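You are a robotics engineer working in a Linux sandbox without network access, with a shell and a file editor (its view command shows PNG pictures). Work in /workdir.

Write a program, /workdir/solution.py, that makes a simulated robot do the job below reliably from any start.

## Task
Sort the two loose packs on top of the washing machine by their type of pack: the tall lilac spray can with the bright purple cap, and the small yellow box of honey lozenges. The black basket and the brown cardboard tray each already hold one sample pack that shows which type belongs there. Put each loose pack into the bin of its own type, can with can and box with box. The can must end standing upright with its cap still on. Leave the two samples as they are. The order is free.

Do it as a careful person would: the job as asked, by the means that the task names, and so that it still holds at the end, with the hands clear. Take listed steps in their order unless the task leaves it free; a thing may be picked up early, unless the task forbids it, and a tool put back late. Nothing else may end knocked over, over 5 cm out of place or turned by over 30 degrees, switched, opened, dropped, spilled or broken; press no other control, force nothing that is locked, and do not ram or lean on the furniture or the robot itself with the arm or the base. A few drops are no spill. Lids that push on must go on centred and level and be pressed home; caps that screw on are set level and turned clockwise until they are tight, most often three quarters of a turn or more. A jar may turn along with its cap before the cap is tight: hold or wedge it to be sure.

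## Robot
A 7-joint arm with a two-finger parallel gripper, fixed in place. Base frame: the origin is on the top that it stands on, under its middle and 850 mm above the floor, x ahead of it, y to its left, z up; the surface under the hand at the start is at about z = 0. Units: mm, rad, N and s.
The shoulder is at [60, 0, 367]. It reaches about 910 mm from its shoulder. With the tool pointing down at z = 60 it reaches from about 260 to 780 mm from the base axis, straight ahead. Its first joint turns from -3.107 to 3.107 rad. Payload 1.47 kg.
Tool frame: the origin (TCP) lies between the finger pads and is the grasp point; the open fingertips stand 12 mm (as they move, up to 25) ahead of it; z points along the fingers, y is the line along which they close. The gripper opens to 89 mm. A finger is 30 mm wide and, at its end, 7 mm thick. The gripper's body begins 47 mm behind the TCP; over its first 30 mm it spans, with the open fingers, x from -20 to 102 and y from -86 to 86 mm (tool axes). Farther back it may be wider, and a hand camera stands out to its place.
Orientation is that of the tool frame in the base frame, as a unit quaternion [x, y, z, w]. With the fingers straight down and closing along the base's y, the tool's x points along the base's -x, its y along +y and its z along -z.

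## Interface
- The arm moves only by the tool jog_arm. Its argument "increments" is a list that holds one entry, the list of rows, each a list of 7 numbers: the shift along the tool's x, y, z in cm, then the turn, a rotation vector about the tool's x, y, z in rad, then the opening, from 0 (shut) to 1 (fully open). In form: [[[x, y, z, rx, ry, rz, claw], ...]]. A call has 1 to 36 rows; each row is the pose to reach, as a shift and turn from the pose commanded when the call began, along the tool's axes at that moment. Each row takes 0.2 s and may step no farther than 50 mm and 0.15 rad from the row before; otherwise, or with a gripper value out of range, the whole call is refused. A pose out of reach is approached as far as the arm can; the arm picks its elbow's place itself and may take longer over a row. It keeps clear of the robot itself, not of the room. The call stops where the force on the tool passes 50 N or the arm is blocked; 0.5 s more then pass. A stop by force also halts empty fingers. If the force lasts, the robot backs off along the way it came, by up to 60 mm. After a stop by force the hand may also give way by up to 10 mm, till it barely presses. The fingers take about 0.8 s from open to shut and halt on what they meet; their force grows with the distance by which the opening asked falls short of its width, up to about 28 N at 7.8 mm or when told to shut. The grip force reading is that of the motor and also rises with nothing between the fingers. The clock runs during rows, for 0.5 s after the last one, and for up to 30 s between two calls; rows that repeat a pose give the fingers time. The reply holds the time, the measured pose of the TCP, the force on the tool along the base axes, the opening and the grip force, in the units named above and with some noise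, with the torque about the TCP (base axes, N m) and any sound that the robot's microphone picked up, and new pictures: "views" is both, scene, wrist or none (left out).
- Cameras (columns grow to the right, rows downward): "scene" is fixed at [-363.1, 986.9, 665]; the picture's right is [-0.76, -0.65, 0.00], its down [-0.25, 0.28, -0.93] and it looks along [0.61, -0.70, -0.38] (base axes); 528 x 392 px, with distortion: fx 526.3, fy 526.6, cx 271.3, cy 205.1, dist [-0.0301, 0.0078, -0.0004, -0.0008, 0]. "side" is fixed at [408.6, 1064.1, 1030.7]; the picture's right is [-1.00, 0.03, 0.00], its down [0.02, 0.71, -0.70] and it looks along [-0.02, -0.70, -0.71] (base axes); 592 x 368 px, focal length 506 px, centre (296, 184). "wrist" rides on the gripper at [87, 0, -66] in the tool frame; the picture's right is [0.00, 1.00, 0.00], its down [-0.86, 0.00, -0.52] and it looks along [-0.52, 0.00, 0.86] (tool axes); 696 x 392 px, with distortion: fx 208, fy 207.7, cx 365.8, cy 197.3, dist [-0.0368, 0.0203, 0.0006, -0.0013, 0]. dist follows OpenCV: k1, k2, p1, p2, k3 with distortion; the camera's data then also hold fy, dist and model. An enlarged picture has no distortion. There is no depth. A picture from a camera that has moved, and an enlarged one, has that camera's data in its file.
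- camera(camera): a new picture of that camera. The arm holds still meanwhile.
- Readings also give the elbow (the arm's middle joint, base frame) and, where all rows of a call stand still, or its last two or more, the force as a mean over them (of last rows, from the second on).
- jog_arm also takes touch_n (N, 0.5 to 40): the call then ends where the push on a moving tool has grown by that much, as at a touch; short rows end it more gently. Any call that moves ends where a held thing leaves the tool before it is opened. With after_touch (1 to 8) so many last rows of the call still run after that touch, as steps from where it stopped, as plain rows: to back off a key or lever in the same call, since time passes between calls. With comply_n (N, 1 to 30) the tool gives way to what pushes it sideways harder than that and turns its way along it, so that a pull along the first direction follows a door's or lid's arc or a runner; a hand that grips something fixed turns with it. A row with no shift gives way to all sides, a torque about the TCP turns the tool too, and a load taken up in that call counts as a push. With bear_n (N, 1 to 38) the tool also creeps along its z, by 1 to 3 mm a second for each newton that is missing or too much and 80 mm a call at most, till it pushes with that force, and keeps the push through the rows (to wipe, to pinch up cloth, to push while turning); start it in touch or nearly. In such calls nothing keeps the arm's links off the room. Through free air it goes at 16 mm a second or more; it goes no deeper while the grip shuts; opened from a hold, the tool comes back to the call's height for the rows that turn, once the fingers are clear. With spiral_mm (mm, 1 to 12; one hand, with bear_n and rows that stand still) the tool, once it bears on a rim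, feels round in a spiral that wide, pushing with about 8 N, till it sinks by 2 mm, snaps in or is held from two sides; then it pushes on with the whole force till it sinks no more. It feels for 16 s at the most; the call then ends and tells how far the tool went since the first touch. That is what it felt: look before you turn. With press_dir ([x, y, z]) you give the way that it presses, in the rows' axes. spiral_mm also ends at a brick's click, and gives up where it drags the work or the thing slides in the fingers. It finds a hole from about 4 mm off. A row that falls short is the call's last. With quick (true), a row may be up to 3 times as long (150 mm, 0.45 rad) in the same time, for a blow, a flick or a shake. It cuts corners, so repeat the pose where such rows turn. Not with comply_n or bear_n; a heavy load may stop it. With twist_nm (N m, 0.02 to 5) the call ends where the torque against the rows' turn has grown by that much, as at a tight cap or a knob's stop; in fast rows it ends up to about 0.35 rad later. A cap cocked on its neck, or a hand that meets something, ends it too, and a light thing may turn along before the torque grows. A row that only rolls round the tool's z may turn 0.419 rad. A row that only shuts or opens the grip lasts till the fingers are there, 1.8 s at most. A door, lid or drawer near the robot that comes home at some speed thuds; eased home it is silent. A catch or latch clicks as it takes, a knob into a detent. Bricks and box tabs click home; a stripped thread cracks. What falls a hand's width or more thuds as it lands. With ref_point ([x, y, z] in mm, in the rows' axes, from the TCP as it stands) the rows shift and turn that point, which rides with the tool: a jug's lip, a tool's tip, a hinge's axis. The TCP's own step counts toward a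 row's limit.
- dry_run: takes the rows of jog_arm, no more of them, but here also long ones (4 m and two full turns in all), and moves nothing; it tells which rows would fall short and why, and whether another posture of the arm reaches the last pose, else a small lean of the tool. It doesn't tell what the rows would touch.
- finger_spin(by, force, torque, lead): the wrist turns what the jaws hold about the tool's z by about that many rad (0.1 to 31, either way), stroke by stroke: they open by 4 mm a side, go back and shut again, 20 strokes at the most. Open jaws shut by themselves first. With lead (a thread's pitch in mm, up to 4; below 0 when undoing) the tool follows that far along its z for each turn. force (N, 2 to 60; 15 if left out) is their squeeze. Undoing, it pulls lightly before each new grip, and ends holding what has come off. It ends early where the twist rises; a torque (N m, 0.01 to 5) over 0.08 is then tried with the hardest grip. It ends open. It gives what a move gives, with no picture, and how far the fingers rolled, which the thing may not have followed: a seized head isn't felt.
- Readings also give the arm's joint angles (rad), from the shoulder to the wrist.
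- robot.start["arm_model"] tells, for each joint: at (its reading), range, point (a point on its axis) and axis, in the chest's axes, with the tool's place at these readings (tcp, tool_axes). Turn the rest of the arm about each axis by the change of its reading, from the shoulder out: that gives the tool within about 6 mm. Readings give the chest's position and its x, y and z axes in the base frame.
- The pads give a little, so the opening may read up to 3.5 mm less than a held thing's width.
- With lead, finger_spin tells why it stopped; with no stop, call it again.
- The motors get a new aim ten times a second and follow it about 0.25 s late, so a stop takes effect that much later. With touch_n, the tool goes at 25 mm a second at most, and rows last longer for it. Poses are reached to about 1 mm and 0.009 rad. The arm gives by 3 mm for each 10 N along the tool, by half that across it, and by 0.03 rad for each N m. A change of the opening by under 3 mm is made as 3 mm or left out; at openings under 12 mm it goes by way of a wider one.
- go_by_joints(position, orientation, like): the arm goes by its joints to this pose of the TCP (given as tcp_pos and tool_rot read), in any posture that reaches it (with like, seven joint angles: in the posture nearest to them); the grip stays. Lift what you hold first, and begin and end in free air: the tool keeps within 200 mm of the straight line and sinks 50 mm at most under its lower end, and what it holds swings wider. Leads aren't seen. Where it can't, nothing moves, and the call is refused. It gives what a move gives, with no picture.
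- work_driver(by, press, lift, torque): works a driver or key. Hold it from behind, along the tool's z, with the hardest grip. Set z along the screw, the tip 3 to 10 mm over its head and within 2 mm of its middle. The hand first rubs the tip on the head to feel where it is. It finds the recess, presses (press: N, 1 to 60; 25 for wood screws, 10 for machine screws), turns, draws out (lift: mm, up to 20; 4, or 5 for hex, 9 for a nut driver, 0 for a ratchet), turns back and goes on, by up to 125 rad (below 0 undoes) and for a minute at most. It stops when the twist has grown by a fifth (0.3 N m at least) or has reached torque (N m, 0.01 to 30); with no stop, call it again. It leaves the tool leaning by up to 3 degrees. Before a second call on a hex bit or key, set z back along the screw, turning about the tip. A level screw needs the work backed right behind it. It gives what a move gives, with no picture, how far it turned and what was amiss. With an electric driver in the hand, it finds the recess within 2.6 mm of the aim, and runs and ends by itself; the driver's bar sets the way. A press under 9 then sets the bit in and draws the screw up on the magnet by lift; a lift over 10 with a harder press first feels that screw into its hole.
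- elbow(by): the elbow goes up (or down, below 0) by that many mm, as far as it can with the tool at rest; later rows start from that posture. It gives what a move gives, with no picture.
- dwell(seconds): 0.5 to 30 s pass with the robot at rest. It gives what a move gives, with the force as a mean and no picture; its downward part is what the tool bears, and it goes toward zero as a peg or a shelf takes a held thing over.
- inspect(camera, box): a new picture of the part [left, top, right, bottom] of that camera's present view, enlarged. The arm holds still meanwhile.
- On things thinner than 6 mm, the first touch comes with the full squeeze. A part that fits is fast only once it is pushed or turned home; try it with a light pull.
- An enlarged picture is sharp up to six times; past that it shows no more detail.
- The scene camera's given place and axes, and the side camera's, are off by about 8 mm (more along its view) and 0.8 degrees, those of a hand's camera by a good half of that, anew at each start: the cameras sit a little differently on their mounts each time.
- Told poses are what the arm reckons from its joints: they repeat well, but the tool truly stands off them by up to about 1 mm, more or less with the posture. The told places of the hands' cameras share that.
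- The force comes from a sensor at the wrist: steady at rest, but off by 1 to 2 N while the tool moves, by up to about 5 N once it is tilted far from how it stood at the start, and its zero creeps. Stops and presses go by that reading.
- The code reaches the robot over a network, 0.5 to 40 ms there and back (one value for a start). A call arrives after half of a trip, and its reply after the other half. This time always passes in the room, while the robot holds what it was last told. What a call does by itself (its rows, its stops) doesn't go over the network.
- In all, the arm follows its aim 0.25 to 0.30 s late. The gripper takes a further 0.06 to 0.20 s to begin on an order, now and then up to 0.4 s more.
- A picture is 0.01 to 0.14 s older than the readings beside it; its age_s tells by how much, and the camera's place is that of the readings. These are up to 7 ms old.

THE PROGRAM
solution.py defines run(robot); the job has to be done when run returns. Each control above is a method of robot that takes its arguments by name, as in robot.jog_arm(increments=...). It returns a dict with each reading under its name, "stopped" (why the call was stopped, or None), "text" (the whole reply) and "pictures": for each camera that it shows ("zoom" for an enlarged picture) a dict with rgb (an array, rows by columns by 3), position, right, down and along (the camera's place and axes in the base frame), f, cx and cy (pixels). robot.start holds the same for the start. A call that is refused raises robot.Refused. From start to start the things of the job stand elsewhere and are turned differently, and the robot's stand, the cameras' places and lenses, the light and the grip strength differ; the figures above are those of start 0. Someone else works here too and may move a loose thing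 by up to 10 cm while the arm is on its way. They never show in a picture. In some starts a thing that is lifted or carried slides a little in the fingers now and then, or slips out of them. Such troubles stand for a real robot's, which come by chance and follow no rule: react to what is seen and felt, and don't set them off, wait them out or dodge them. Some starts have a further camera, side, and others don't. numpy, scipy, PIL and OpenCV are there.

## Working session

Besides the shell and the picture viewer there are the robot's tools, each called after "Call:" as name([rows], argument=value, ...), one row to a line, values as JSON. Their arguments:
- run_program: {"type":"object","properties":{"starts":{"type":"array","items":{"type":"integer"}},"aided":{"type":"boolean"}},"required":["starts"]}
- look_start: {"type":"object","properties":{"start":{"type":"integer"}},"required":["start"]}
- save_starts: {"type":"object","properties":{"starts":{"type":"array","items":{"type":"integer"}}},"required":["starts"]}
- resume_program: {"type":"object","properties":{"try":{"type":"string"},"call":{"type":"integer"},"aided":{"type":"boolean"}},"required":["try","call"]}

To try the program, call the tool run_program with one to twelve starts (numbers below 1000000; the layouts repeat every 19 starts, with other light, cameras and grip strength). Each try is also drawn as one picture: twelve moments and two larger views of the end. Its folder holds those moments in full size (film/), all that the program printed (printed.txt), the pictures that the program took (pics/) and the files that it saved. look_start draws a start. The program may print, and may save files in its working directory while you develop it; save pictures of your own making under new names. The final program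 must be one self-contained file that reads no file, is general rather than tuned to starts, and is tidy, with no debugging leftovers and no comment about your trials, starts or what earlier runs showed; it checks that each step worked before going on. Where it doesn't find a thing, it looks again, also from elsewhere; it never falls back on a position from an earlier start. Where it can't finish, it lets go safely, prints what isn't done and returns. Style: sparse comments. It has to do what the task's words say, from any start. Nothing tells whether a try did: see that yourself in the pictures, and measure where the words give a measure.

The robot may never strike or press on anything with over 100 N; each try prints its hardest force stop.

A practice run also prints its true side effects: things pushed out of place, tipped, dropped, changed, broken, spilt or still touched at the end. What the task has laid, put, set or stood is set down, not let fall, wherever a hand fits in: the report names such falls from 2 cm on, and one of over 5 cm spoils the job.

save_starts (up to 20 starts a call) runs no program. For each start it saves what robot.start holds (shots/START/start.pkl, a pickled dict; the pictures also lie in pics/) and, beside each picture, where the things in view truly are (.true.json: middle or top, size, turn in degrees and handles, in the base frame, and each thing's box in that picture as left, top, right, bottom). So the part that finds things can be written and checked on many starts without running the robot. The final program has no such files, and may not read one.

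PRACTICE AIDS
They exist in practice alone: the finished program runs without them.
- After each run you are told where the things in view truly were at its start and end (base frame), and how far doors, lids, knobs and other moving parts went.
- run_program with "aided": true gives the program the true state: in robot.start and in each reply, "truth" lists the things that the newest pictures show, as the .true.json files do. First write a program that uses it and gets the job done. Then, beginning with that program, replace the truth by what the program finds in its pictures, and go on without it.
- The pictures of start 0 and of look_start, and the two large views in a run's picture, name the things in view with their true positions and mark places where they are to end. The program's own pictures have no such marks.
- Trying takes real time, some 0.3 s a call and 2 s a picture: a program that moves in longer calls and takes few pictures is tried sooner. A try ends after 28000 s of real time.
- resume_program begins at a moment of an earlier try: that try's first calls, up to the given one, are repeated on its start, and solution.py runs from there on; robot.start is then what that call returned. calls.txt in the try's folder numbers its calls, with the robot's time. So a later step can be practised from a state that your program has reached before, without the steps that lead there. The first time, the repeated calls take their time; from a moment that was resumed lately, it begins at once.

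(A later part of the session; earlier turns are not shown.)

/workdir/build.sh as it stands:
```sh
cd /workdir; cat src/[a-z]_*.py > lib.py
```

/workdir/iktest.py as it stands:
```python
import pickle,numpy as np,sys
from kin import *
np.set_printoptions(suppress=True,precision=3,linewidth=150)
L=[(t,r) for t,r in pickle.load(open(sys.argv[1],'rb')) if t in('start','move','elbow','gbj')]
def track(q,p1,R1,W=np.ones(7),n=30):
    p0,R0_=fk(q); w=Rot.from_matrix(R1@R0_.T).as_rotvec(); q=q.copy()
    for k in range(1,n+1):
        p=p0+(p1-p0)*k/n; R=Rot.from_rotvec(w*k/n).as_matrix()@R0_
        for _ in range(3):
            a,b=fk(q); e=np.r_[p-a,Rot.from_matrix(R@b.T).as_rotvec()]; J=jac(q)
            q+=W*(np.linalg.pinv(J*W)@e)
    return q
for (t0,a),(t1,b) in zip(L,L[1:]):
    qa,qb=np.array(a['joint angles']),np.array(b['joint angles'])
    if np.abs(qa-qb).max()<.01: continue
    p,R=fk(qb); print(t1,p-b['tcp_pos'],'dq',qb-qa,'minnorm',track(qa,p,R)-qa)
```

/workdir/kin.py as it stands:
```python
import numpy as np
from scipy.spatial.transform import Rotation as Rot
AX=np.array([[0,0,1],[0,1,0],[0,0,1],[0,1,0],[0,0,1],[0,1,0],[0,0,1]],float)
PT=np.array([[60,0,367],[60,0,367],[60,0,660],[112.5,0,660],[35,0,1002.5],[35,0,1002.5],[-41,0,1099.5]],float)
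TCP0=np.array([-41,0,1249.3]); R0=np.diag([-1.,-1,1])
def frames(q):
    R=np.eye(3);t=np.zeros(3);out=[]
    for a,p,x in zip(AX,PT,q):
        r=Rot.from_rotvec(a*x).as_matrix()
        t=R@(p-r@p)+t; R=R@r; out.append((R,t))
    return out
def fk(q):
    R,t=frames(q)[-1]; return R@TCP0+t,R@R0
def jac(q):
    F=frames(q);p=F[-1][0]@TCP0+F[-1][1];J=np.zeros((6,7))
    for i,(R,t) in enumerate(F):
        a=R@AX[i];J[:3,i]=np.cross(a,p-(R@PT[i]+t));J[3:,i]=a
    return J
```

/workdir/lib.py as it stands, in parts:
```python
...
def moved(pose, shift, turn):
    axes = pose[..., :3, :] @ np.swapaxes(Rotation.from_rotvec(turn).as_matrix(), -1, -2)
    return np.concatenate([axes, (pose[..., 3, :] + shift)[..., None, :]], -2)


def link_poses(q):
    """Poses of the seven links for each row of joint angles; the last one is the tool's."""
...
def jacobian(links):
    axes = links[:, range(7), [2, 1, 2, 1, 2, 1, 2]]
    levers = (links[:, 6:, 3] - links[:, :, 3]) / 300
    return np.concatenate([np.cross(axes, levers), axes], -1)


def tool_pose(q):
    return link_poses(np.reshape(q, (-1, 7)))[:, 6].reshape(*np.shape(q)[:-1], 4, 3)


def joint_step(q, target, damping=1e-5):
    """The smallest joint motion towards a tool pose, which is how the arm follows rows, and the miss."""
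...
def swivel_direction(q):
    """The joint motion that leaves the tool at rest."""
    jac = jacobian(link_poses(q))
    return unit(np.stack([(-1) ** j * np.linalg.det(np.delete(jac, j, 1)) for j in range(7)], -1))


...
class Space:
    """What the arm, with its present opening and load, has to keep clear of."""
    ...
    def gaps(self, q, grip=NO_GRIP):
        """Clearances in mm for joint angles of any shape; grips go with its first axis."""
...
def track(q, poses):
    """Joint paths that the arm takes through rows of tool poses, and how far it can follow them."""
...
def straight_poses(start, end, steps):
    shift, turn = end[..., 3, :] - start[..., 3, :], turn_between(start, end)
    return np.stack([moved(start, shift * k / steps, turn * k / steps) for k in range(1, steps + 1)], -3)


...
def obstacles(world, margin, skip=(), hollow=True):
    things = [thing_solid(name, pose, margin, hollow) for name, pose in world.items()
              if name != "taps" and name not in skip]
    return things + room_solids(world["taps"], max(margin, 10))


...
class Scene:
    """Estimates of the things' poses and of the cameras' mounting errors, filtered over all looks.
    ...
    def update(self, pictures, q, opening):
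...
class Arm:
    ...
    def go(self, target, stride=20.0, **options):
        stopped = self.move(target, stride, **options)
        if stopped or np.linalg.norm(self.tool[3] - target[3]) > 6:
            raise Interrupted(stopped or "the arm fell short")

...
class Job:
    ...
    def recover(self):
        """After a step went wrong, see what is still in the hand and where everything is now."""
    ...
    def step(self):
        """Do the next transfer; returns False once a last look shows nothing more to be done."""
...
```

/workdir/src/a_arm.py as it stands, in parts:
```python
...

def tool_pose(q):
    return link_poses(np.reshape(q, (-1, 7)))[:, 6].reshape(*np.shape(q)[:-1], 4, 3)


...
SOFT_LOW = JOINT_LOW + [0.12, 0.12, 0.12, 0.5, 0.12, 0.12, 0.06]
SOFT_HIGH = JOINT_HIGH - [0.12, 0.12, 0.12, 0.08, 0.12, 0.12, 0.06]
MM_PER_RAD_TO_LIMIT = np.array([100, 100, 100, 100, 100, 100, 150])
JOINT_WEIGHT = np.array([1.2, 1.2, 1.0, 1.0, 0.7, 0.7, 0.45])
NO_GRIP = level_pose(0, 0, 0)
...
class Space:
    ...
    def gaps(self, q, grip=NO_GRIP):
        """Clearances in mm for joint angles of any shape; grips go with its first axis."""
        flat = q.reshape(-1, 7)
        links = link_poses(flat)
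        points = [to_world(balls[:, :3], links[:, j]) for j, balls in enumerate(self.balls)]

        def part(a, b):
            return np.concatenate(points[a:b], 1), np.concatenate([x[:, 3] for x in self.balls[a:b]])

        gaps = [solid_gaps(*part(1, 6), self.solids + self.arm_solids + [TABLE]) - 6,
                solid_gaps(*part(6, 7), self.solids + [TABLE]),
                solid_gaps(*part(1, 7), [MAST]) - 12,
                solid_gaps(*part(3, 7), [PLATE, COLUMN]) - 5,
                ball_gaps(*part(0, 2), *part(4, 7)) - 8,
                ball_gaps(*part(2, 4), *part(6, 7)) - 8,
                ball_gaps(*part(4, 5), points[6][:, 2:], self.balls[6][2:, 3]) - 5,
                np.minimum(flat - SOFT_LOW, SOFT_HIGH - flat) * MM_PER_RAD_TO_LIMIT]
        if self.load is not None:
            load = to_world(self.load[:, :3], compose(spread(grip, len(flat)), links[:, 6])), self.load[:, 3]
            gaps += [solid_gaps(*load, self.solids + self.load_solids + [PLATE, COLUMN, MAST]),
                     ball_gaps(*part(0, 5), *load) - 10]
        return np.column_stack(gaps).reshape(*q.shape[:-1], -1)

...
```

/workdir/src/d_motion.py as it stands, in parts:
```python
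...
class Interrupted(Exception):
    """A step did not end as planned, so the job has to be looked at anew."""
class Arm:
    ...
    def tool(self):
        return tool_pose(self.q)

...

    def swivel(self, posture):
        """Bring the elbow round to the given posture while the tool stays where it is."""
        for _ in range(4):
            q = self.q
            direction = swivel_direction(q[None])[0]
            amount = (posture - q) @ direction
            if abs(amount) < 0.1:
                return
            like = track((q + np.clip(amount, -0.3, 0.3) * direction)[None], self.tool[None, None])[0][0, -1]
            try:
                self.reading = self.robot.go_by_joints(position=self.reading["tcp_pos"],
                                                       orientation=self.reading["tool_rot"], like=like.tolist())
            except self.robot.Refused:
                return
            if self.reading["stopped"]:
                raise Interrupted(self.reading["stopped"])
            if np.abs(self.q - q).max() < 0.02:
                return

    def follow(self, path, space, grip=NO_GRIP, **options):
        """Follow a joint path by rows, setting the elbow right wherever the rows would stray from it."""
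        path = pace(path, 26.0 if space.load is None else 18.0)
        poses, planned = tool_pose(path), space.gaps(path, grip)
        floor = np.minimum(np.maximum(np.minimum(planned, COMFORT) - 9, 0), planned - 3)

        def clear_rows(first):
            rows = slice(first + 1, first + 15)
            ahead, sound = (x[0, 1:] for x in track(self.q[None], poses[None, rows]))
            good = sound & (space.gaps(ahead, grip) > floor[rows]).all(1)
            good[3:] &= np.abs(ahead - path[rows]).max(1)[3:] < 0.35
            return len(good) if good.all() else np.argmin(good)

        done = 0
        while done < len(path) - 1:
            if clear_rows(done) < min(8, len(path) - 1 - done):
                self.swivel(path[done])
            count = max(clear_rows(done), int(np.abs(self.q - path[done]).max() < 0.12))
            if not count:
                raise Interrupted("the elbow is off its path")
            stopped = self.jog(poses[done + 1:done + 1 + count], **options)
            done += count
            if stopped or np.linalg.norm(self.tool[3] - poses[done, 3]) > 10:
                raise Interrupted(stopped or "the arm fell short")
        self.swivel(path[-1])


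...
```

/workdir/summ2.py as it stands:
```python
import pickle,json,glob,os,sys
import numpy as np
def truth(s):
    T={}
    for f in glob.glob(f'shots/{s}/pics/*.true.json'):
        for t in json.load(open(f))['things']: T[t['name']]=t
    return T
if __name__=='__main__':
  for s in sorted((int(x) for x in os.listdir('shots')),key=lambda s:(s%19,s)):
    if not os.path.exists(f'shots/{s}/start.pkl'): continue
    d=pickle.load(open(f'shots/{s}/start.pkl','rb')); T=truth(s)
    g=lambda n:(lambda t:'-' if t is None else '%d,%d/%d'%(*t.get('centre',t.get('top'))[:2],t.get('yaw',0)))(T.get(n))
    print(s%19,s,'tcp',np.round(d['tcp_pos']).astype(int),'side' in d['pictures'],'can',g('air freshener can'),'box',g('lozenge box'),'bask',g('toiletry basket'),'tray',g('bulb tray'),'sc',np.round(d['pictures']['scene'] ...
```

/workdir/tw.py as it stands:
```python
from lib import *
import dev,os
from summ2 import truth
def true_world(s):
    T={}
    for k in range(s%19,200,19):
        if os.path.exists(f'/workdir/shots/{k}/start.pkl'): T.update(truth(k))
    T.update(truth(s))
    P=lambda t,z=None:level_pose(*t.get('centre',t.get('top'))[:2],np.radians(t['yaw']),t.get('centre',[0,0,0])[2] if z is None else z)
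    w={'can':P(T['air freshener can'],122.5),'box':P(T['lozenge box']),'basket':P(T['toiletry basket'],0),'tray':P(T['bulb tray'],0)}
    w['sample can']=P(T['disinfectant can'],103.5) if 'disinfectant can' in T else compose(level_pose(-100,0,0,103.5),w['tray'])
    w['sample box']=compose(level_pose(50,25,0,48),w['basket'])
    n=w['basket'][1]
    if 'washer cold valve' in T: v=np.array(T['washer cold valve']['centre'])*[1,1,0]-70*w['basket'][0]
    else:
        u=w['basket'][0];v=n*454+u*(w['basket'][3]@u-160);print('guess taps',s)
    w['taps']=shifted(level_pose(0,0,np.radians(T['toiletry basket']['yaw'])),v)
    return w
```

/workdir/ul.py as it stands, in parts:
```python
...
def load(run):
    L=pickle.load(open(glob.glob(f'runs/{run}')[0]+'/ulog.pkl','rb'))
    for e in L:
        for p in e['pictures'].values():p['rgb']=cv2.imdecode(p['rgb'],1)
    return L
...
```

View /workdir/runs/023_start81/film.png

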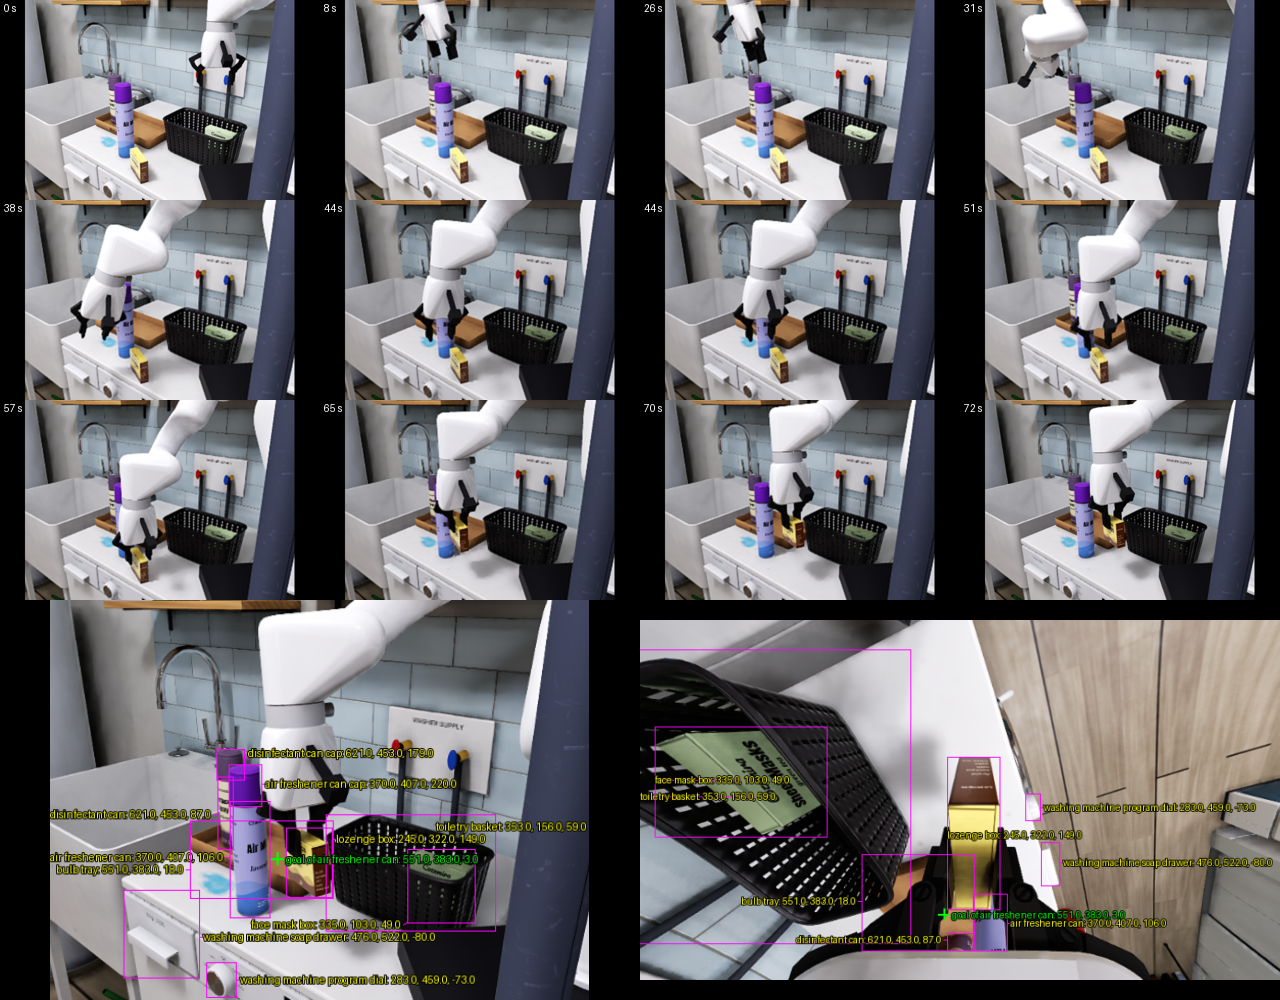

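```bash
cd /workdir; export OMP_NUM_THREADS=1 OPENBLAS_NUM_THREADS=1; python - <<'EOF'
import re,glob,numpy as np
for f in sorted(glob.glob('runs/022*/jogs.txt')):
    print(f)
    for l in open(f):
        if 'swivel t' in l:
            a,b,c=[np.array(eval(x)) for x in re.findall(r'\[[^\]]*\]',l)[:3]]
            print('  ',l.split()[1],'q2 %.2f q6 %.2f'%(a[1],a[5]),'dist %.2f -> %.2f'%(np.linalg.norm(a-c),np.linalg.norm(b-c)),'moved %.2f'%np.linalg.norm(a-b),end=';')
    print()
EOF
grep -n "def \|^import\|^from" iktest.py sq.py pt2.py mc.py | head -30; cat pt2.py
```

```text
runs/022_start80/jogs.txt
   t8.8 q2 -0.16 q6 -0.11 dist 0.41 -> 0.10 moved 0.37;   t15.7 q2 -0.25 q6 -1.27 dist 0.39 -> 0.13 moved 0.26;   t29.7 q2 0.10 q6 -1.10 dist 0.16 -> 0.16 moved 0.01;   t38.7 q2 0.66 q6 -1.14 dist 0.29 -> 0.05 moved 0.24;   t47.1 q2 0.92 q6 -1.02 dist 0.23 -> 0.12 moved 0.12;   t52.0 q2 1.14 q6 -1.28 dist 0.12 -> 0.12 moved 0.01;   t84.6 q2 1.13 q6 -1.28 dist 0.30 -> 0.09 moved 0.38;   t119.6 q2 0.95 q6 0.16 dist 0.13 -> 0.08 moved 0.05;   t203.8 q2 0.78 q6 1.69 dist 0.37 -> 0.09 moved 0.27;   t212.9 q2 0.98 q6 1.19 dist 0.33 -> 0.03 moved 0.30;
runs/022_start81/jogs.txt
   t10.4 q2 -0.64 q6 0.82 dist 0.21 -> 0.02 moved 0.20;   t55.3 q2 -0.10 q6 0.69 dist 0.13 -> 0.13 moved 0.01;   t98.4 q2 0.28 q6 1.18 dist 0.37 -> 0.06 moved 0.31;   t101.2 q2 0.38 q6 1.32 dist 0.19 -> 0.13 moved 0.06;   t128.6 q2 0.43 q6 1.13 dist 0.46 -> 0.12 moved 0.33;   t133.8 q2 0.62 q6 1.37 dist 0.36 -> 0.14 moved 0.22;   t163.6 q2 0.72 q6 2.05 dist 0.24 -> 0.10 moved 0.35;   t167.4 q2 0.81 q6 1.67 dist 0.18 -> 0.02 moved 0.20;
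runs/022_start83/jogs.txt
   t15.5 q2 0.15 q6 1.77 dist 0.26 -> 0.06 moved 0.20;   t36.0 q2 -0.12 q6 1.10 dist 0.15 -> 0.15 moved 0.01;   t75.9 q2 0.66 q6 1.35 dist 0.46 -> 0.08 moved 0.39;   t85.6 q2 0.98 q6 1.03 dist 0.20 -> 0.08 moved 0.12;   t124.2 q2 0.91 q6 0.03 dist 0.52 -> 0.21 moved 0.37;   t126.5 q2 0.74 q6 -0.55 dist 0.10 -> 0.05 moved 0.06;   t132.1 q2 0.83 q6 -0.90 dist 0.14 -> 0.06 moved 0.20;   t185.0 q2 0.62 q6 -1.17 dist 0.16 -> 0.16 moved 0.01;   t192.8 q2 0.60 q6 -1.17 dist 0.14 -> 0.08 moved 0.07;   t207.0 q2 -0.30 q6 -0.66 dist 0.39 -> 0.09 moved 0.30;   t212.5 q2 -0.41 q6 -0.53 dist 0.51 -> 0.08 moved 0.42;   t246.5 q2 0.71 q6 0.84 dist 0.14 -> 0.05 moved 0.09;   t267.2 q2 0.86 q6 0.98 dist 0.26 -> 0.05 moved 0.30;   t273.9 q2 1.08 q6 1.52 dist 0.18 -> 0.03 moved 0.22;   t305.2 q2 0.87 q6 1.62 dist 0.56 -> 0.05 moved 0.51;   t313.9 q2 0.83 q6 1.08 dist 0.57 -> 0.11 moved 0.46;   t697.9 q2 0.86 q6 1.08 dist 0.15 -> 0.12 moved 0.04;   t774.5 q2 1.36 q6 0.92 dist 0.42 -> 0.08 moved 0.34;   t807.2 q2 0.85 q6 1.27 dist 0.59 -> 0.08 moved 0.51;
iktest.py:1:import pickle,numpy as np,sys
iktest.py:2:from kin import *
iktest.py:5:def track(q,p1,R1,W=np.ones(7),n=30):
sq.py:1:from vis import *
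sq.py:2:from data import logs
sq.py:3:import sys,time,os
pt2.py:1:from mc import *
pt2.py:2:from ptest import report
mc.py:1:from tw import *
mc.py:2:import sys,time,pickle,traceback,types
mc.py:4:def case(k,pack):
mc.py:8:    def ok(p):
mc.py:18:def job(s,w,rng):
from mc import *
from ptest import report
for s in map(int,sys.argv[1:]):
    w=true_world(s);rng=np.random.default_rng(s);j=job(s,w,rng);packs=['box','can']
    try:j.arm.q=way_to_view(obstacles(w,30,hollow=False),j.arm.q,89,np.array([[0,1,0],[-.855,0,-.519],[-.519,0,.855],[87,0,-66]]),np.array([p[3] for p in w.values()]),np.ones(7)*1500,[],rng)[0][-1]
    except NoWay:print('noview')
    for step in range(4):
        t=time.time();p=j.choose(packs)
        if not p:print(s,'FAIL',packs);break
        H=p.handling
        if H.site in BINS:w[H.pack]=report(s,H.pack,H.site,w,H,p,time.time()-t);packs.remove(H.pack)
        else:w[H.pack]=compose(p.grip,tool_pose(p.place.at));print(s,H.pack,'washer',p.cost)
        j.arm.q=p.place.after
        if not packs:break
```

```bash
cd /workdir; cat > solution.py <<'EOF'
def run(robot):
    s=robot.start
    print({k:s[k] for k in ('time','joint angles','elbow','tcp_pos','stopped') if k in s})
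EOF
cat mc.py | sed -n 15,40p; sed -n 1,30p tw.py
```

```text
        for i in range(50):
            if ok(shifted(p,d)):p=shifted(p,d)
    w[pack]=p;return s,w,b
def job(s,w,rng):
    j=Job.__new__(Job);j.rng=rng;j.scene=Scene({'position':[0,0,0]},rng);j.scene.poses=w;j.arm=types.SimpleNamespace(q=np.array(dev.load(s)['joint angles']));return j
if __name__=='__main__':
  pack=sys.argv[1]
  for k in map(int,sys.argv[2:]):
    s,w,b=case(k,pack);rng=np.random.default_rng(0);j=job(s,w,rng);o='';t=time.time()
    for _ in range(2):
        T=way_out(w,None,j.arm.q,89,rng)
        if T is not None:j.arm.q=track(j.arm.q[None],straight_poses(tool_pose(j.arm.q),T,10)[None])[0][0,-1]
    try:j.arm.q=way_to_view(obstacles(w,10,hollow=False),j.arm.q,89,np.array([[0,1,0],[-.855,0,-.519],[-.519,0,.855],[87,0,-66]]),np.array([w[pack][3]]),np.ones(1)*3000,[],rng)[0][-1]
    except NoWay:o+=' noview'
    where=compose(w[pack],invert(w['taps']))[3,:2].round()
    for step in range(5):
        p=j.choose([pack])
        if p is None:
            try:path,sp,sh=way_to_drag(w,pack,j.arm.q,rng)
            except NoWay:o+=' FAIL';break
            T=tool_pose(path[-1]);o+=' drag%s tilt%.0f'%(compose(level_pose(sh[0],sh[1],0),invert(w['taps']*[[1],[1],[1],[0]]))[3,:2].round(),np.degrees(np.arccos(-T[2,2])));w[pack]=shifted(w[pack],sh);j.arm.q=slide(sp,path[-1:],shifted(T,sh)[None])[0][0];continue
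        w[pack]=compose(p.grip,tool_pose(p.place.at));j.arm.q=p.place.after;o+=' %s%d %.0f(%.0f %.0f)'%(p.handling.site,np.argmax(np.abs(w[pack][:3,2])),p.cost,p.pick.cost,p.place.cost)
        if p.handling.site==b:break
    print(k,'s',s,where,o,'%.0fs'%(time.time()-t),flush=True)
from lib import *
import dev,os
from summ2 import truth
def true_world(s):
    T={}
    for k in range(s%19,200,19):
        if os.path.exists(f'/workdir/shots/{k}/start.pkl'): T.update(truth(k))
    T.update(truth(s))
    P=lambda t,z=None:level_pose(*t.get('centre',t.get('top'))[:2],np.radians(t['yaw']),t.get('centre',[0,0,0])[2] if z is None else z)
    w={'can':P(T['air freshener can'],122.5),'box':P(T['lozenge box']),'basket':P(T['toiletry basket'],0),'tray':P(T['bulb tray'],0)}
    w['sample can']=P(T['disinfectant can'],103.5) if 'disinfectant can' in T else compose(level_pose(-100,0,0,103.5),w['tray'])
    w['sample box']=compose(level_pose(50,25,0,48),w['basket'])
    n=w['basket'][1]
    if 'washer cold valve' in T: v=np.array(T['washer cold valve']['centre'])*[1,1,0]-70*w['basket'][0]
    else:
        u=w['basket'][0];v=n*454+u*(w['basket'][3]@u-160);print('guess taps',s)
    w['taps']=shifted(level_pose(0,0,np.radians(T['toiletry basket']['yaw'])),v)
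    return w
```

Call:
resume_program(try="021_start81", call=35)

```text
start 81: the program ran to its end; ended at 65 s after 0 calls; force stops 0; side effects: lozenge box is still touched; picture: runs/026_start81/film.png
truly, at the start (base frame, mm): lozenge box middle [254.0, 366.0, 35.0], turned -159.0 degrees; black basket top [353.0, 156.0, 3.0], turned -135.0 degrees; air freshener can middle [370.0, 407.0, 106.0], turned -40.0 degrees; bulb tray top [551.0, 383.0, 3.0], turned -135.0 degrees; face mask box middle [335.0, 103.0, 49.0], turned -135.0 degrees; toiletry basket middle [353.0, 156.0, 59.0], turned -135.0 degrees; air freshener can cap middle [370.0, 407.0, 220.0], turned -40.0 degrees; washer cold valve middle [639.0, -3.0, 170.0], turned to 90.0 degrees (shut 0.0, open 90.0); washer hot valve middle [738.0, 96.0, 170.0], turned to 90.0 degrees (shut 0.0, open 90.0); bulb tray middle [551.0, 383.0, 18.0], turned -135.0 degrees; handkerchief middle [107.0, -66.0, 1.0], its own corners [[99.0, 117.0, 1.0], [-68.0, -28.0, 1.0], [114.0, -240.0, 1.0], [281.0, -95.0, 1.0]], 100% lying open; disinfectant can cap middle [621.0, 453.0, 179.0], turned -135.0 degrees; disinfectant can middle [621.0, 453.0, 87.0], turned -135.0 degrees
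truly, at the end (base frame, mm): lozenge box middle [254.0, 363.0, 136.0], turned -160.0 degrees; air freshener can middle [370.0, 407.0, 106.0], turned -40.0 degrees; bulb tray top [551.0, 383.0, 3.0], turned -135.0 degrees; air freshener can cap middle [370.0, 407.0, 220.0], turned -40.0 degrees; toiletry basket middle [353.0, 156.0, 59.0], turned -135.0 degrees; washing machine program dial middle [283.0, 459.0, -73.0], turned to 0.0 degrees (shut 0.0, open 315.0); washing machine power button middle [179.0, 344.0, -89.0], slid to -0.0 (shut 0.0, open 2.0); face mask box middle [335.0, 103.0, 49.0], turned -135.0 degrees; bulb tray middle [551.0, 383.0, 18.0], turned -135.0 degrees; washing machine soap drawer middle [476.0, 522.0, -80.0], slid to 0.0 (shut 0.0, open 200.0); disinfectant can cap middle [621.0, 453.0, 179.0], turned -135.0 degrees; disinfectant can middle [621.0, 453.0, 87.0], turned -135.0 degrees
truly, parts that move: washer cold valve turns from 0 (shut) to 90 (open) degrees: 90 at the start, 90 to 90 on the way, 90 at the end; washer hot valve turns from 0 (shut) to 90 (open) degrees: 90 at the start, 90 to 90 on the way, 90 at the end; washing machine soap drawer slides from 0 (shut) to 200 (open) mm: 0 at the start, 0 to 0 on the way, 0 at the end; washing machine program dial turns from 0 (shut) to 315 (open) degrees: 0 at the start, 0 to 0 on the way, 0 at the end; tumble dryer water tank slides from 0 (shut) to 200 (open) mm: 0 at the start, 0 to 0 on the way, 0 at the end; washing machine power button slides from 0 (shut) to 2 (open) mm: -0 at the start, -0 to -0 on the way, -0 at the end
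{'time': 64.8, 'joint angles': [-0.131, 0.26, 1.196, 2.421, -0.417, 0.67, -2.103], 'elbow': [160.0, 36.1, 644.8], 'tcp_pos': [257.3, 364.8, 171.9], 'stopped': None}
```

```bash
cd /workdir; cp final_v1.txt solution.py; export OMP_NUM_THREADS=1 OPENBLAS_NUM_THREADS=1; python - <<'EOF'
from lib import *
import pickle,glob
np.set_printoptions(suppress=True,precision=3,linewidth=170)
a=np.array([-0.131, 0.26, 1.196, 2.421, -0.417, 0.67, -2.103]);b=np.array([-0.532, 0.223, 1.539, 2.47, -0.216, 0.771, -2.375])
P,s=track(a[None],straight_poses(tool_pose(a),tool_pose(b),6)[None]);print(P[0,-1],b)
def sv(q):return np.linalg.svd(jacobian(link_poses(np.reshape(q,(-1,7)))),compute_uv=False)
def man(q):
    j=jacobian(link_poses(np.reshape(q,(-1,7))));return np.sqrt(np.linalg.det(np.swapaxes(j,1,2)@j))
print(sv(P[0])[:,-1],man(P[0]))
# self-motion curve through b
q=b.copy();d0=swivel_direction(q[None])[0]
for sgn in (1,-1):
    q=b.copy()
    for k in range(12):
        d=swivel_direction(q[None])[0]*sgn;q=track((q+.1*d)[None],tool_pose(b)[None,None])[0][0,-1]
        if k%2:print(sgn,q,man(q))
Q=np.concatenate([p[1] for f in glob.glob('runs/022*/paths.pkl') for p in pickle.load(open(f,'rb'))])
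print(np.percentile(man(Q),[0,1,5,10,25,50,75]),np.percentile(sv(Q)[:,-1],[0,1,5,10,25,50,75]))
EOF
```

```text
[-0.531  0.21   1.538  2.471 -0.197  0.768 -2.389] [-0.532  0.223  1.539  2.47  -0.216  0.771 -2.375]
[0.194 0.176 0.159 0.142 0.127 0.116 0.113] [0.659 0.602 0.546 0.491 0.441 0.405 0.397]
1 [-0.517  0.127  1.527  2.474 -0.078  0.757 -2.48 ] [0.246]
1 [-0.453  0.05   1.466  2.474  0.034  0.756 -2.565] [0.167]
1 [-0.323  0.023  1.337  2.474  0.074  0.757 -2.596] [0.31]
1 [-0.182  0.015  1.197  2.474  0.086  0.758 -2.605] [0.483]
1 [-0.041  0.011  1.055  2.474  0.092  0.758 -2.61 ] [0.648]
1 [ 0.101  0.009  0.914  2.474  0.096  0.758 -2.613] [0.801]
-1 [-0.536  0.323  1.543  2.463 -0.352  0.798 -2.272] [0.603]
-1 [-0.537  0.427  1.546  2.453 -0.484  0.839 -2.172] [0.787]
-1 [-0.535  0.537  1.553  2.44  -0.609  0.893 -2.078] [0.976]
-1 [-0.532  0.653  1.564  2.427 -0.727  0.961 -1.99 ] [1.172]
-1 [-0.527  0.775  1.578  2.413 -0.836  1.042 -1.912] [1.375]
-1 [-0.519  0.902  1.598  2.4   -0.936  1.133 -1.842] [1.58]
[0.011 0.195 0.604 0.967 1.556 2.394 2.667] [0.003 0.049 0.192 0.228 0.294 0.378 0.385]
```

```bash
cd /workdir; export OMP_NUM_THREADS=1 OPENBLAS_NUM_THREADS=1; cat > fk.py <<'EOF'
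# kinematic stand-in: runs the Job's motions on true layouts, reports interruptions and least clearance
import sys,time,types,importlib,os,collections
from tw import true_world
import dev,numpy as np
M=importlib.import_module(os.environ.get('LIB','lib'))
class Fake:
    class Refused(Exception):pass
    def __init__(s,q):s.q=np.array(q,float);s.w=88.8;s.log=[];s.sw=0;s.job=None;s.start=s.read()
    def read(s,st=None):return {'joint angles':s.q.round(3).tolist(),'grip_width':s.w,'stopped':st,'tcp_pos':0,'tool_rot':0,'grasp_force':10}
    def jog_arm(s,increments,views=None,**o):
        R=np.array(increments[0]);T=M.tool_pose(s.q);prev=T
        for r in R:
            P=M.moved(T,r[:3]*10@T[:3],r[3:6]@T[:3])
            for p in M.straight_poses(prev,P,4):
                for _ in range(3):
                    st,miss=M.joint_step(s.q[None],p,1e-4);s.q=np.clip(s.q+np.clip(st[0],-.15,.15),M.JOINT_LOW,M.JOINT_HIGH)
                s.log.append((s.q.copy(),'jog'))
            prev=P
        s.w=R[-1,6]*88.8
        if abs(s.w-20.5)<.1:s.w=24
        if abs(s.w-45)<.1:s.w=54
        return s.read()
    def go_by_joints(s,position,orientation,like):
        for q in np.linspace(s.q,like,5)[1:]:s.log.append((q,'swivel'))
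        s.q=np.array(like);s.sw+=1;return s.read()
    def dwell(s,seconds):return s.read()
class J(M.Job):
    def __init__(s,start,seed):
        s.rng=np.random.default_rng(seed);s.robot=Fake(dev.load(start)['joint angles']);s.arm=M.Arm(s.robot)
        s.scene=M.Scene({'position':[0,0,0]},s.rng);s.scene.poses.update(true_world(start));s.scene.sighted=set(M.SHAPES)
        s.mount=np.array([[0,1,0],[-.855,0,-.519],[-.519,0,.855],[87,0,-66]]);s.viewpoints,s.checked=[],False
        s.held_width,s.setbacks,s.fallen=None,0,dict.fromkeys(M.PACKS,False);s.worst=(99,);s.minman=9
    def look(s):
        s.scene.poses['arm']=s.arm.tool;s.scene.sighted=set(M.SHAPES)
        if s.robot.log:
            Q=np.array([q for q,_ in s.robot.log]);sp=M.Space(M.obstacles(s.world,0,['box','can']),24);g=sp.gaps(Q)
            n=len(sp.solids)+1;g=np.column_stack([g[:,:n]+6,g[:,2*n:2*n+6]]);k=np.unravel_index(g.argmin(),g.shape)
            s.worst=min(s.worst,(round(float(g.min())),s.robot.log[k[0]][1],int(k[1])));s.robot.log=[]
    def touch_down(s,rest,floor):s.arm.go(rest);s.look()
if __name__=='__main__':
  seed=int(sys.argv[1])
  for start in map(int,sys.argv[2:]):
    t=time.time();j=J(start,seed);tr=[]
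    for _ in range(20):
        try:
            if not j.step():break
        except (M.Interrupted,M.NoWay) as e:
            import traceback;tr.append(str(e)[:22]+'@'+'/'.join(f.name for f in traceback.extract_tb(e.__traceback__)[2:]));j.recover()
    print(start,seed,'ok' if all(map(j.is_sorted,M.PACKS)) else 'FAIL','worst',j.worst,'swivels',j.robot.sw,tr,'%.0fs'%(time.time()-t),flush=True)
EOF
cp final_v1.txt libv1.py; S="0 1 3 4 5 6 7 8 9 10 11 12 13 14 15 16 17 18"; (LIB=libv1 python fk.py 1 $S > f1.txt 2>&1 & LIB=libv1 python fk.py 2 $S > f2.txt 2>&1; wait); cat f1.txt f2.txt | cut -c1-200
```

```text
0 1 ok worst (16, 'jog', 12) swivels 12 [] 16s
1 1 ok worst (10, 'jog', 12) swivels 5 ['the elbow is off its p@pick/travel/follow', 'the elbow is off its p@pick/travel/follow'] 28s
3 1 ok worst (2, 'jog', 7) swivels 14 [] 16s
4 1 ok worst (19, 'swivel', 7) swivels 10 [] 15s
5 1 ok worst (28, 'jog', 7) swivels 11 [] 16s
6 1 ok worst (10, 'jog', 7) swivels 15 [] 14s
7 1 ok worst (19, 'jog', 12) swivels 12 [] 15s
8 1 ok worst (-23, 'jog', 12) swivels 9 ['no clear motion was fo@pending/survey/way_to_view/shortlist', 'no clear motion was fo@pending/survey/way_to_view/shortlist'] 16s
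9 1 ok worst (2, 'jog', 12) swivels 17 [] 15s
10 1 ok worst (3, 'jog', 7) swivels 8 [] 16s
11 1 ok worst (13, 'jog', 13) swivels 10 ['the elbow is off its p@pick/travel/follow'] 42s
12 1 ok worst (-2, 'jog', 7) swivels 15 [] 15s
13 1 ok worst (19, 'jog', 12) swivels 19 [] 15s
guess taps 14
14 1 ok worst (26, 'jog', 7) swivels 8 [] 17s
15 1 ok worst (23, 'jog', 7) swivels 9 [] 16s
16 1 ok worst (-4, 'jog', 7) swivels 7 [] 34s
17 1 ok worst (-2, 'jog', 7) swivels 8 [] 15s
18 1 ok worst (3, 'jog', 12) swivels 8 [] 16s
0 2 ok worst (18, 'jog', 12) swivels 13 [] 16s
1 2 ok worst (44, 'jog', 13) swivels 8 [] 15s
3 2 ok worst (2, 'jog', 7) swivels 17 [] 16s
4 2 ok worst (16, 'jog', 7) swivels 7 [] 15s
5 2 ok worst (21, 'jog', 12) swivels 11 [] 17s
6 2 ok worst (10, 'jog', 7) swivels 20 [] 15s
7 2 ok worst (22, 'jog', 7) swivels 15 [] 15s
8 2 ok worst (-23, 'jog', 12) swivels 15 ['no clear motion was fo@pending/survey/way_to_view/shortlist', 'no clear motion was fo@pending/survey/way_to_view/shortlist'] 17s
9 2 ok worst (1, 'jog', 12) swivels 12 [] 15s
10 2 ok worst (2, 'jog', 12) swivels 11 [] 16s
11 2 ok worst (15, 'jog', 13) swivels 5 [] 36s
12 2 ok worst (-2, 'jog', 7) swivels 20 [] 16s
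13 2 ok worst (15, 'swivel', 12) swivels 19 [] 16s
guess taps 14
14 2 ok worst (29, 'jog', 12) swivels 7 [] 17s
15 2 ok worst (36, 'jog', 12) swivels 5 [] 16s
16 2 ok worst (-4, 'jog', 7) swivels 6 [] 35s
17 2 ok worst (-3, 'jog', 7) swivels 17 [] 15s
18 2 ok worst (24, 'jog', 7) swivels 5 [] 16s
```

```bash
cd /workdir; export OMP_NUM_THREADS=1 OPENBLAS_NUM_THREADS=1; python - <<'EOF'
s=open('fk.py').read()
s=s.replace("k=np.unravel_index(g.argmin(),g.shape)\n","g=np.where(g<g[:1]-2,g,99) if len(s.viewpoints)<=1 and sys._getframe(1).f_code.co_name in('survey','recover') else g;k=np.unravel_index(g.argmin(),g.shape)\n")
s=s.replace("int(k[1])));","int(k[1]),sys._getframe(1).f_code.co_name,'%d/%d'%(k[0],len(g))));")
open('fk.py','w').write(s)
EOF
(LIB=libv1 python fk.py 1 3 8 9 10 12 16 17 > f1.txt 2>&1 & LIB=libv1 python fk.py 2 3 6 8 9 10 12 16 17 > f2.txt 2>&1; wait); cat f1.txt f2.txt | cut -c1-200; python - <<'EOF'
from tw import *
np.set_printoptions(suppress=True,precision=0,linewidth=200)
for s in range(37):
    if s%19==2:continue
    q=np.array(dev.load(s)['joint angles']);w=true_world(s);g=Space(obstacles(w,0),88).gaps(q[None])[0]
    if g.min()<12:print(s,[(int(i),round(float(g[i]))) for i in np.flatnonzero(g<12)],len(g),q.round(2).tolist())
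EOF
```

```text
3 1 ok worst (12, 'jog', 12, 'travel', '55/64') swivels 14 [] 15s
8 1 ok worst (27, 'jog', 12, 'survey', '43/48') swivels 9 ['no clear motion was fo@pending/survey/way_to_view/shortlist', 'no clear motion was fo@pending/survey/way_to_view/shortlist'] 16s
9 1 ok worst (21, 'swivel', 12, 'travel', '98/156') swivels 17 [] 15s
10 1 ok worst (29, 'jog', 15, 'place', '0/28') swivels 8 [] 16s
12 1 ok worst (25, 'jog', 7, 'travel', '51/116') swivels 15 [] 16s
16 1 ok worst (34, 'jog', 7, 'place', '67/68') swivels 7 [] 36s
17 1 ok worst (20, 'jog', 7, 'place', '0/92') swivels 8 [] 16s
3 2 ok worst (14, 'jog', 7, 'travel', '35/40') swivels 17 [] 15s
6 2 ok worst (21, 'jog', 7, 'travel', '55/80') swivels 20 [] 15s
8 2 ok worst (18, 'jog', 12, 'travel', '43/116') swivels 15 ['no clear motion was fo@pending/survey/way_to_view/shortlist', 'no clear motion was fo@pending/survey/way_to_view/shortlist'] 17s
9 2 ok worst (25, 'jog', 12, 'travel', '106/144') swivels 12 [] 15s
10 2 ok worst (29, 'jog', 7, 'place', '3/88') swivels 11 [] 17s
12 2 ok worst (18, 'jog', 12, 'travel', '11/24') swivels 20 [] 17s
16 2 ok worst (35, 'jog', 7, 'place', '0/48') swivels 6 [] 37s
17 2 ok worst (25, 'swivel', 7, 'travel', '29/32') swivels 17 [] 16s
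3 [(9, -6)] 41 [0.78, -0.81, -0.66, 2.83, -0.53, 1.07, -2.58]
6 [(9, 4)] 41 [0.98, -0.39, -0.45, 2.66, -0.22, 0.85, -2.43]
8 [(9, -8), (18, 2), (24, 1), (28, -24)] 41 [-0.37, -0.65, 0.47, 2.89, 0.36, 0.88, 2.91]
9 [(9, 2), (28, 0)] 41 [-1.08, -0.63, 0.1, 2.72, 0.07, 1.05, 2.11]
10 [(9, -3), (28, 2)] 41 [-1.2, -0.94, 0.9, 2.62, 0.72, 1.3, 2.36]
12 [(9, -10)] 41 [0.72, -0.87, -0.56, 2.73, -0.44, 1.23, -2.65]
guess taps 14
16 [(9, -12)] 41 [0.87, -0.71, -0.53, 2.5, -0.35, 1.29, -2.59]
17 [(9, -9)] 41 [-0.86, -0.25, 0.11, 2.64, 0.04, 0.75, 2.36]
18 [(9, 11)] 41 [-0.45, -0.03, 0.05, 2.22, 0.0, 0.95, 2.74]
19 [(9, -9), (28, -1)] 41 [-0.9, -0.62, 0.45, 2.88, 0.34, 0.87, 2.39]
22 [(9, -13), (23, -9), (28, 7)] 41 [-1.24, -1.23, 0.76, 2.54, 0.71, 1.68, 2.3]
26 [(9, -9), (28, 2)] 41 [-0.88, -0.6, 0.38, 2.88, 0.28, 0.85, 2.4]
27 [(9, 3), (28, 0)] 41 [-1.08, -0.63, 0.1, 2.72, 0.07, 1.05, 2.11]
28 [(9, -9), (18, 8), (28, -20)] 41 [-0.43, -0.63, 0.37, 2.9, 0.29, 0.87, 2.83]
29 [(9, -9)] 41 [0.91, -0.7, -0.63, 2.87, -0.5, 0.92, -2.43]
32 [(9, -9), (28, -21)] 41 [-0.94, -0.76, 0.74, 2.87, 0.6, 0.97, 2.43]
guess taps 33
34 [(9, -9), (28, -18)] 41 [-0.39, -0.64, 0.38, 2.9, 0.3, 0.87, 2.87]
36 [(9, -8), (28, -6)] 41 [-0.93, -0.66, 0.56, 2.88, 0.43, 0.9, 2.4]
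```

```bash
cd /workdir; export OMP_NUM_THREADS=1 OPENBLAS_NUM_THREADS=1; rm -rf src.bak4; cp -r src src.bak4; python - <<'EOF'
def edit(p,*pairs):
    s=open(p).read()
    for a,b in pairs:
        assert s.count(a)==1,(p,a,s.count(a))
        s=s.replace(a,b)
    open(p,'w').write(s)
edit('src/a_arm.py',
('''def tool_pose(q):''','''def dexterity(links):
    """Zero at singular postures, where a small move of the tool can throw the elbow round."""
    jac = jacobian(links)
    return np.sqrt(np.abs(np.linalg.det(np.swapaxes(jac, 1, 2) @ jac)))


def tool_pose(q):'''),
('''                np.minimum(flat - SOFT_LOW, SOFT_HIGH - flat) * MM_PER_RAD_TO_LIMIT]''',
'''                np.minimum(flat - SOFT_LOW, SOFT_HIGH - flat) * MM_PER_RAD_TO_LIMIT,
                MM_PER_DEXTERITY * dexterity(links)]'''),
('''JOINT_WEIGHT =''','''MM_PER_DEXTERITY = 35
JOINT_WEIGHT ='''))
edit('src/d_motion.py',
('''    def swivel(self, posture):
        """Bring the elbow round to the given posture while the tool stays where it is."""''',
'''    def swivel(self, posture, space, grip):
        """Bring the elbow round to the given posture, as far as there is room, with the tool at rest."""
        needed = np.minimum(space.gaps(np.array([self.q, posture]), grip).min(0) - 3, 8)'''),
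('''            like = track((q + np.clip(amount, -0.3, 0.3) * direction)[None], self.tool[None, None])[0][0, -1]
            try:
                self.reading = self.robot.go_by_joints(position=self.reading["tcp_pos"],
                                                       orientation=self.reading["tool_rot"], like=like.tolist())
''','''            guesses = q + np.outer((0.5, 1), np.clip(amount, -0.3, 0.3) * direction)
            way = track(guesses, np.array([[self.tool]] * 2))[0][:, -1]
            if (space.gaps(way, grip) < needed)[:, :-1].any():
                return
            try:
                self.reading = self.robot.go_by_joints(position=self.reading["tcp_pos"],
                                                       orientation=self.reading["tool_rot"], like=way[-1].tolist())
'''),
('''                self.swivel(path[done])''','''                self.swivel(path[done], space, grip)'''),
('''        self.swivel(path[-1])
''','''        self.swivel(path[-1], space, grip)
        if np.abs(self.q - path[-1]).max() > 0.35:
            raise Interrupted("the elbow is off its path")
'''))
EOF
bash build.sh; S="0 1 3 4 5 6 7 8 9 10 11 12 13 14 15 16 17 18"; (python fk.py 1 $S > f1.txt 2>&1 & python fk.py 2 $S > f2.txt 2>&1; wait); cat f1.txt f2.txt | cut -c1-200
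```

```text
0 1 ok worst (25, 'jog', 12, 'pick', '31/32') swivels 8 [] 14s
1 1 ok worst (10, 'jog', 12, 'survey', '27/28') swivels 5 [] 14s
3 1 ok worst (16, 'jog', 7, 'place', '47/48') swivels 16 [] 15s
4 1 ok worst (25, 'jog', 7, 'place', '0/92') swivels 5 [] 14s
5 1 ok worst (24, 'jog', 7, 'travel', '83/104') swivels 19 [] 16s
6 1 ok worst (15, 'swivel', 12, 'survey', '107/108') swivels 21 [] 14s
7 1 ok worst (23, 'jog', 12, 'travel', '0/72') swivels 15 [] 15s
8 1 ok worst (27, 'jog', 7, 'place', '3/92') swivels 11 ['no clear motion was fo@pending/survey/way_to_view/shortlist', 'no clear motion was fo@pending/survey/way_to_view/shortlist'] 17s
9 1 ok worst (17, 'jog', 7, 'place', '0/88') swivels 16 [] 16s
10 1 ok worst (30, 'jog', 7, 'place', '3/92') swivels 8 [] 16s
11 1 ok worst (16, 'jog', 13, 'pick', '0/36') swivels 7 [] 35s
12 1 ok worst (13, 'jog', 7, 'place', '47/48') swivels 17 [] 15s
13 1 ok worst (16, 'jog', 7, 'travel', '16/32') swivels 18 [] 15s
guess taps 14
14 1 ok worst (22, 'jog', 7, 'travel', '47/88') swivels 11 [] 16s
15 1 ok worst (25, 'jog', 7, 'place', '0/48') swivels 3 [] 16s
16 1 ok worst (22, 'jog', 7, 'travel', '67/72') swivels 9 [] 35s
17 1 ok worst (22, 'jog', 12, 'travel', '239/360') swivels 11 [] 16s
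18 1 ok worst (3, 'jog', 12, 'survey', '115/116') swivels 5 [] 17s
0 2 ok worst (17, 'jog', 7, 'place', '47/48') swivels 11 [] 14s
1 2 ok worst (38, 'jog', 7, 'travel', '35/40') swivels 8 [] 14s
3 2 ok worst (22, 'jog', 12, 'place', '0/92') swivels 21 [] 15s
4 2 ok worst (37, 'jog', 7, 'place', '0/92') swivels 7 [] 15s
5 2 ok worst (21, 'jog', 12, 'survey', '155/160') swivels 11 [] 16s
6 2 ok worst (16, 'jog', 7, 'travel', '28/32') swivels 14 [] 15s
7 2 ok worst (14, 'jog', 7, 'place', '47/48') swivels 13 [] 15s
8 2 ok worst (17, 'swivel', 7, 'travel', '101/108') swivels 16 ['no clear motion was fo@pending/survey/way_to_view/shortlist', 'no clear motion was fo@pending/survey/way_to_view/shortlist'] 17s
9 2 ok worst (23, 'jog', 12, 'travel', '0/24') swivels 14 [] 15s
10 2 ok worst (30, 'jog', 7, 'place', '11/100') swivels 16 [] 17s
11 2 ok worst (11, 'jog', 15, 'pick', '27/56') swivels 10 [] 36s
12 2 ok worst (14, 'jog', 7, 'travel', '17/32') swivels 17 [] 16s
13 2 ok worst (13, 'swivel', 12, 'survey', '47/48') swivels 20 [] 15s
guess taps 14
14 2 ok worst (29, 'jog', 12, 'travel', '0/80') swivels 7 [] 17s
15 2 ok worst (43, 'jog', 7, 'place', '0/48') swivels 8 [] 16s
16 2 ok worst (31, 'swivel', 7, 'survey', '59/60') swivels 6 [] 35s
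17 2 ok worst (26, 'jog', 7, 'place', '7/96') swivels 8 [] 16s
18 2 ok worst (30, 'jog', 7, 'place', '3/88') swivels 14 [] 17s
```

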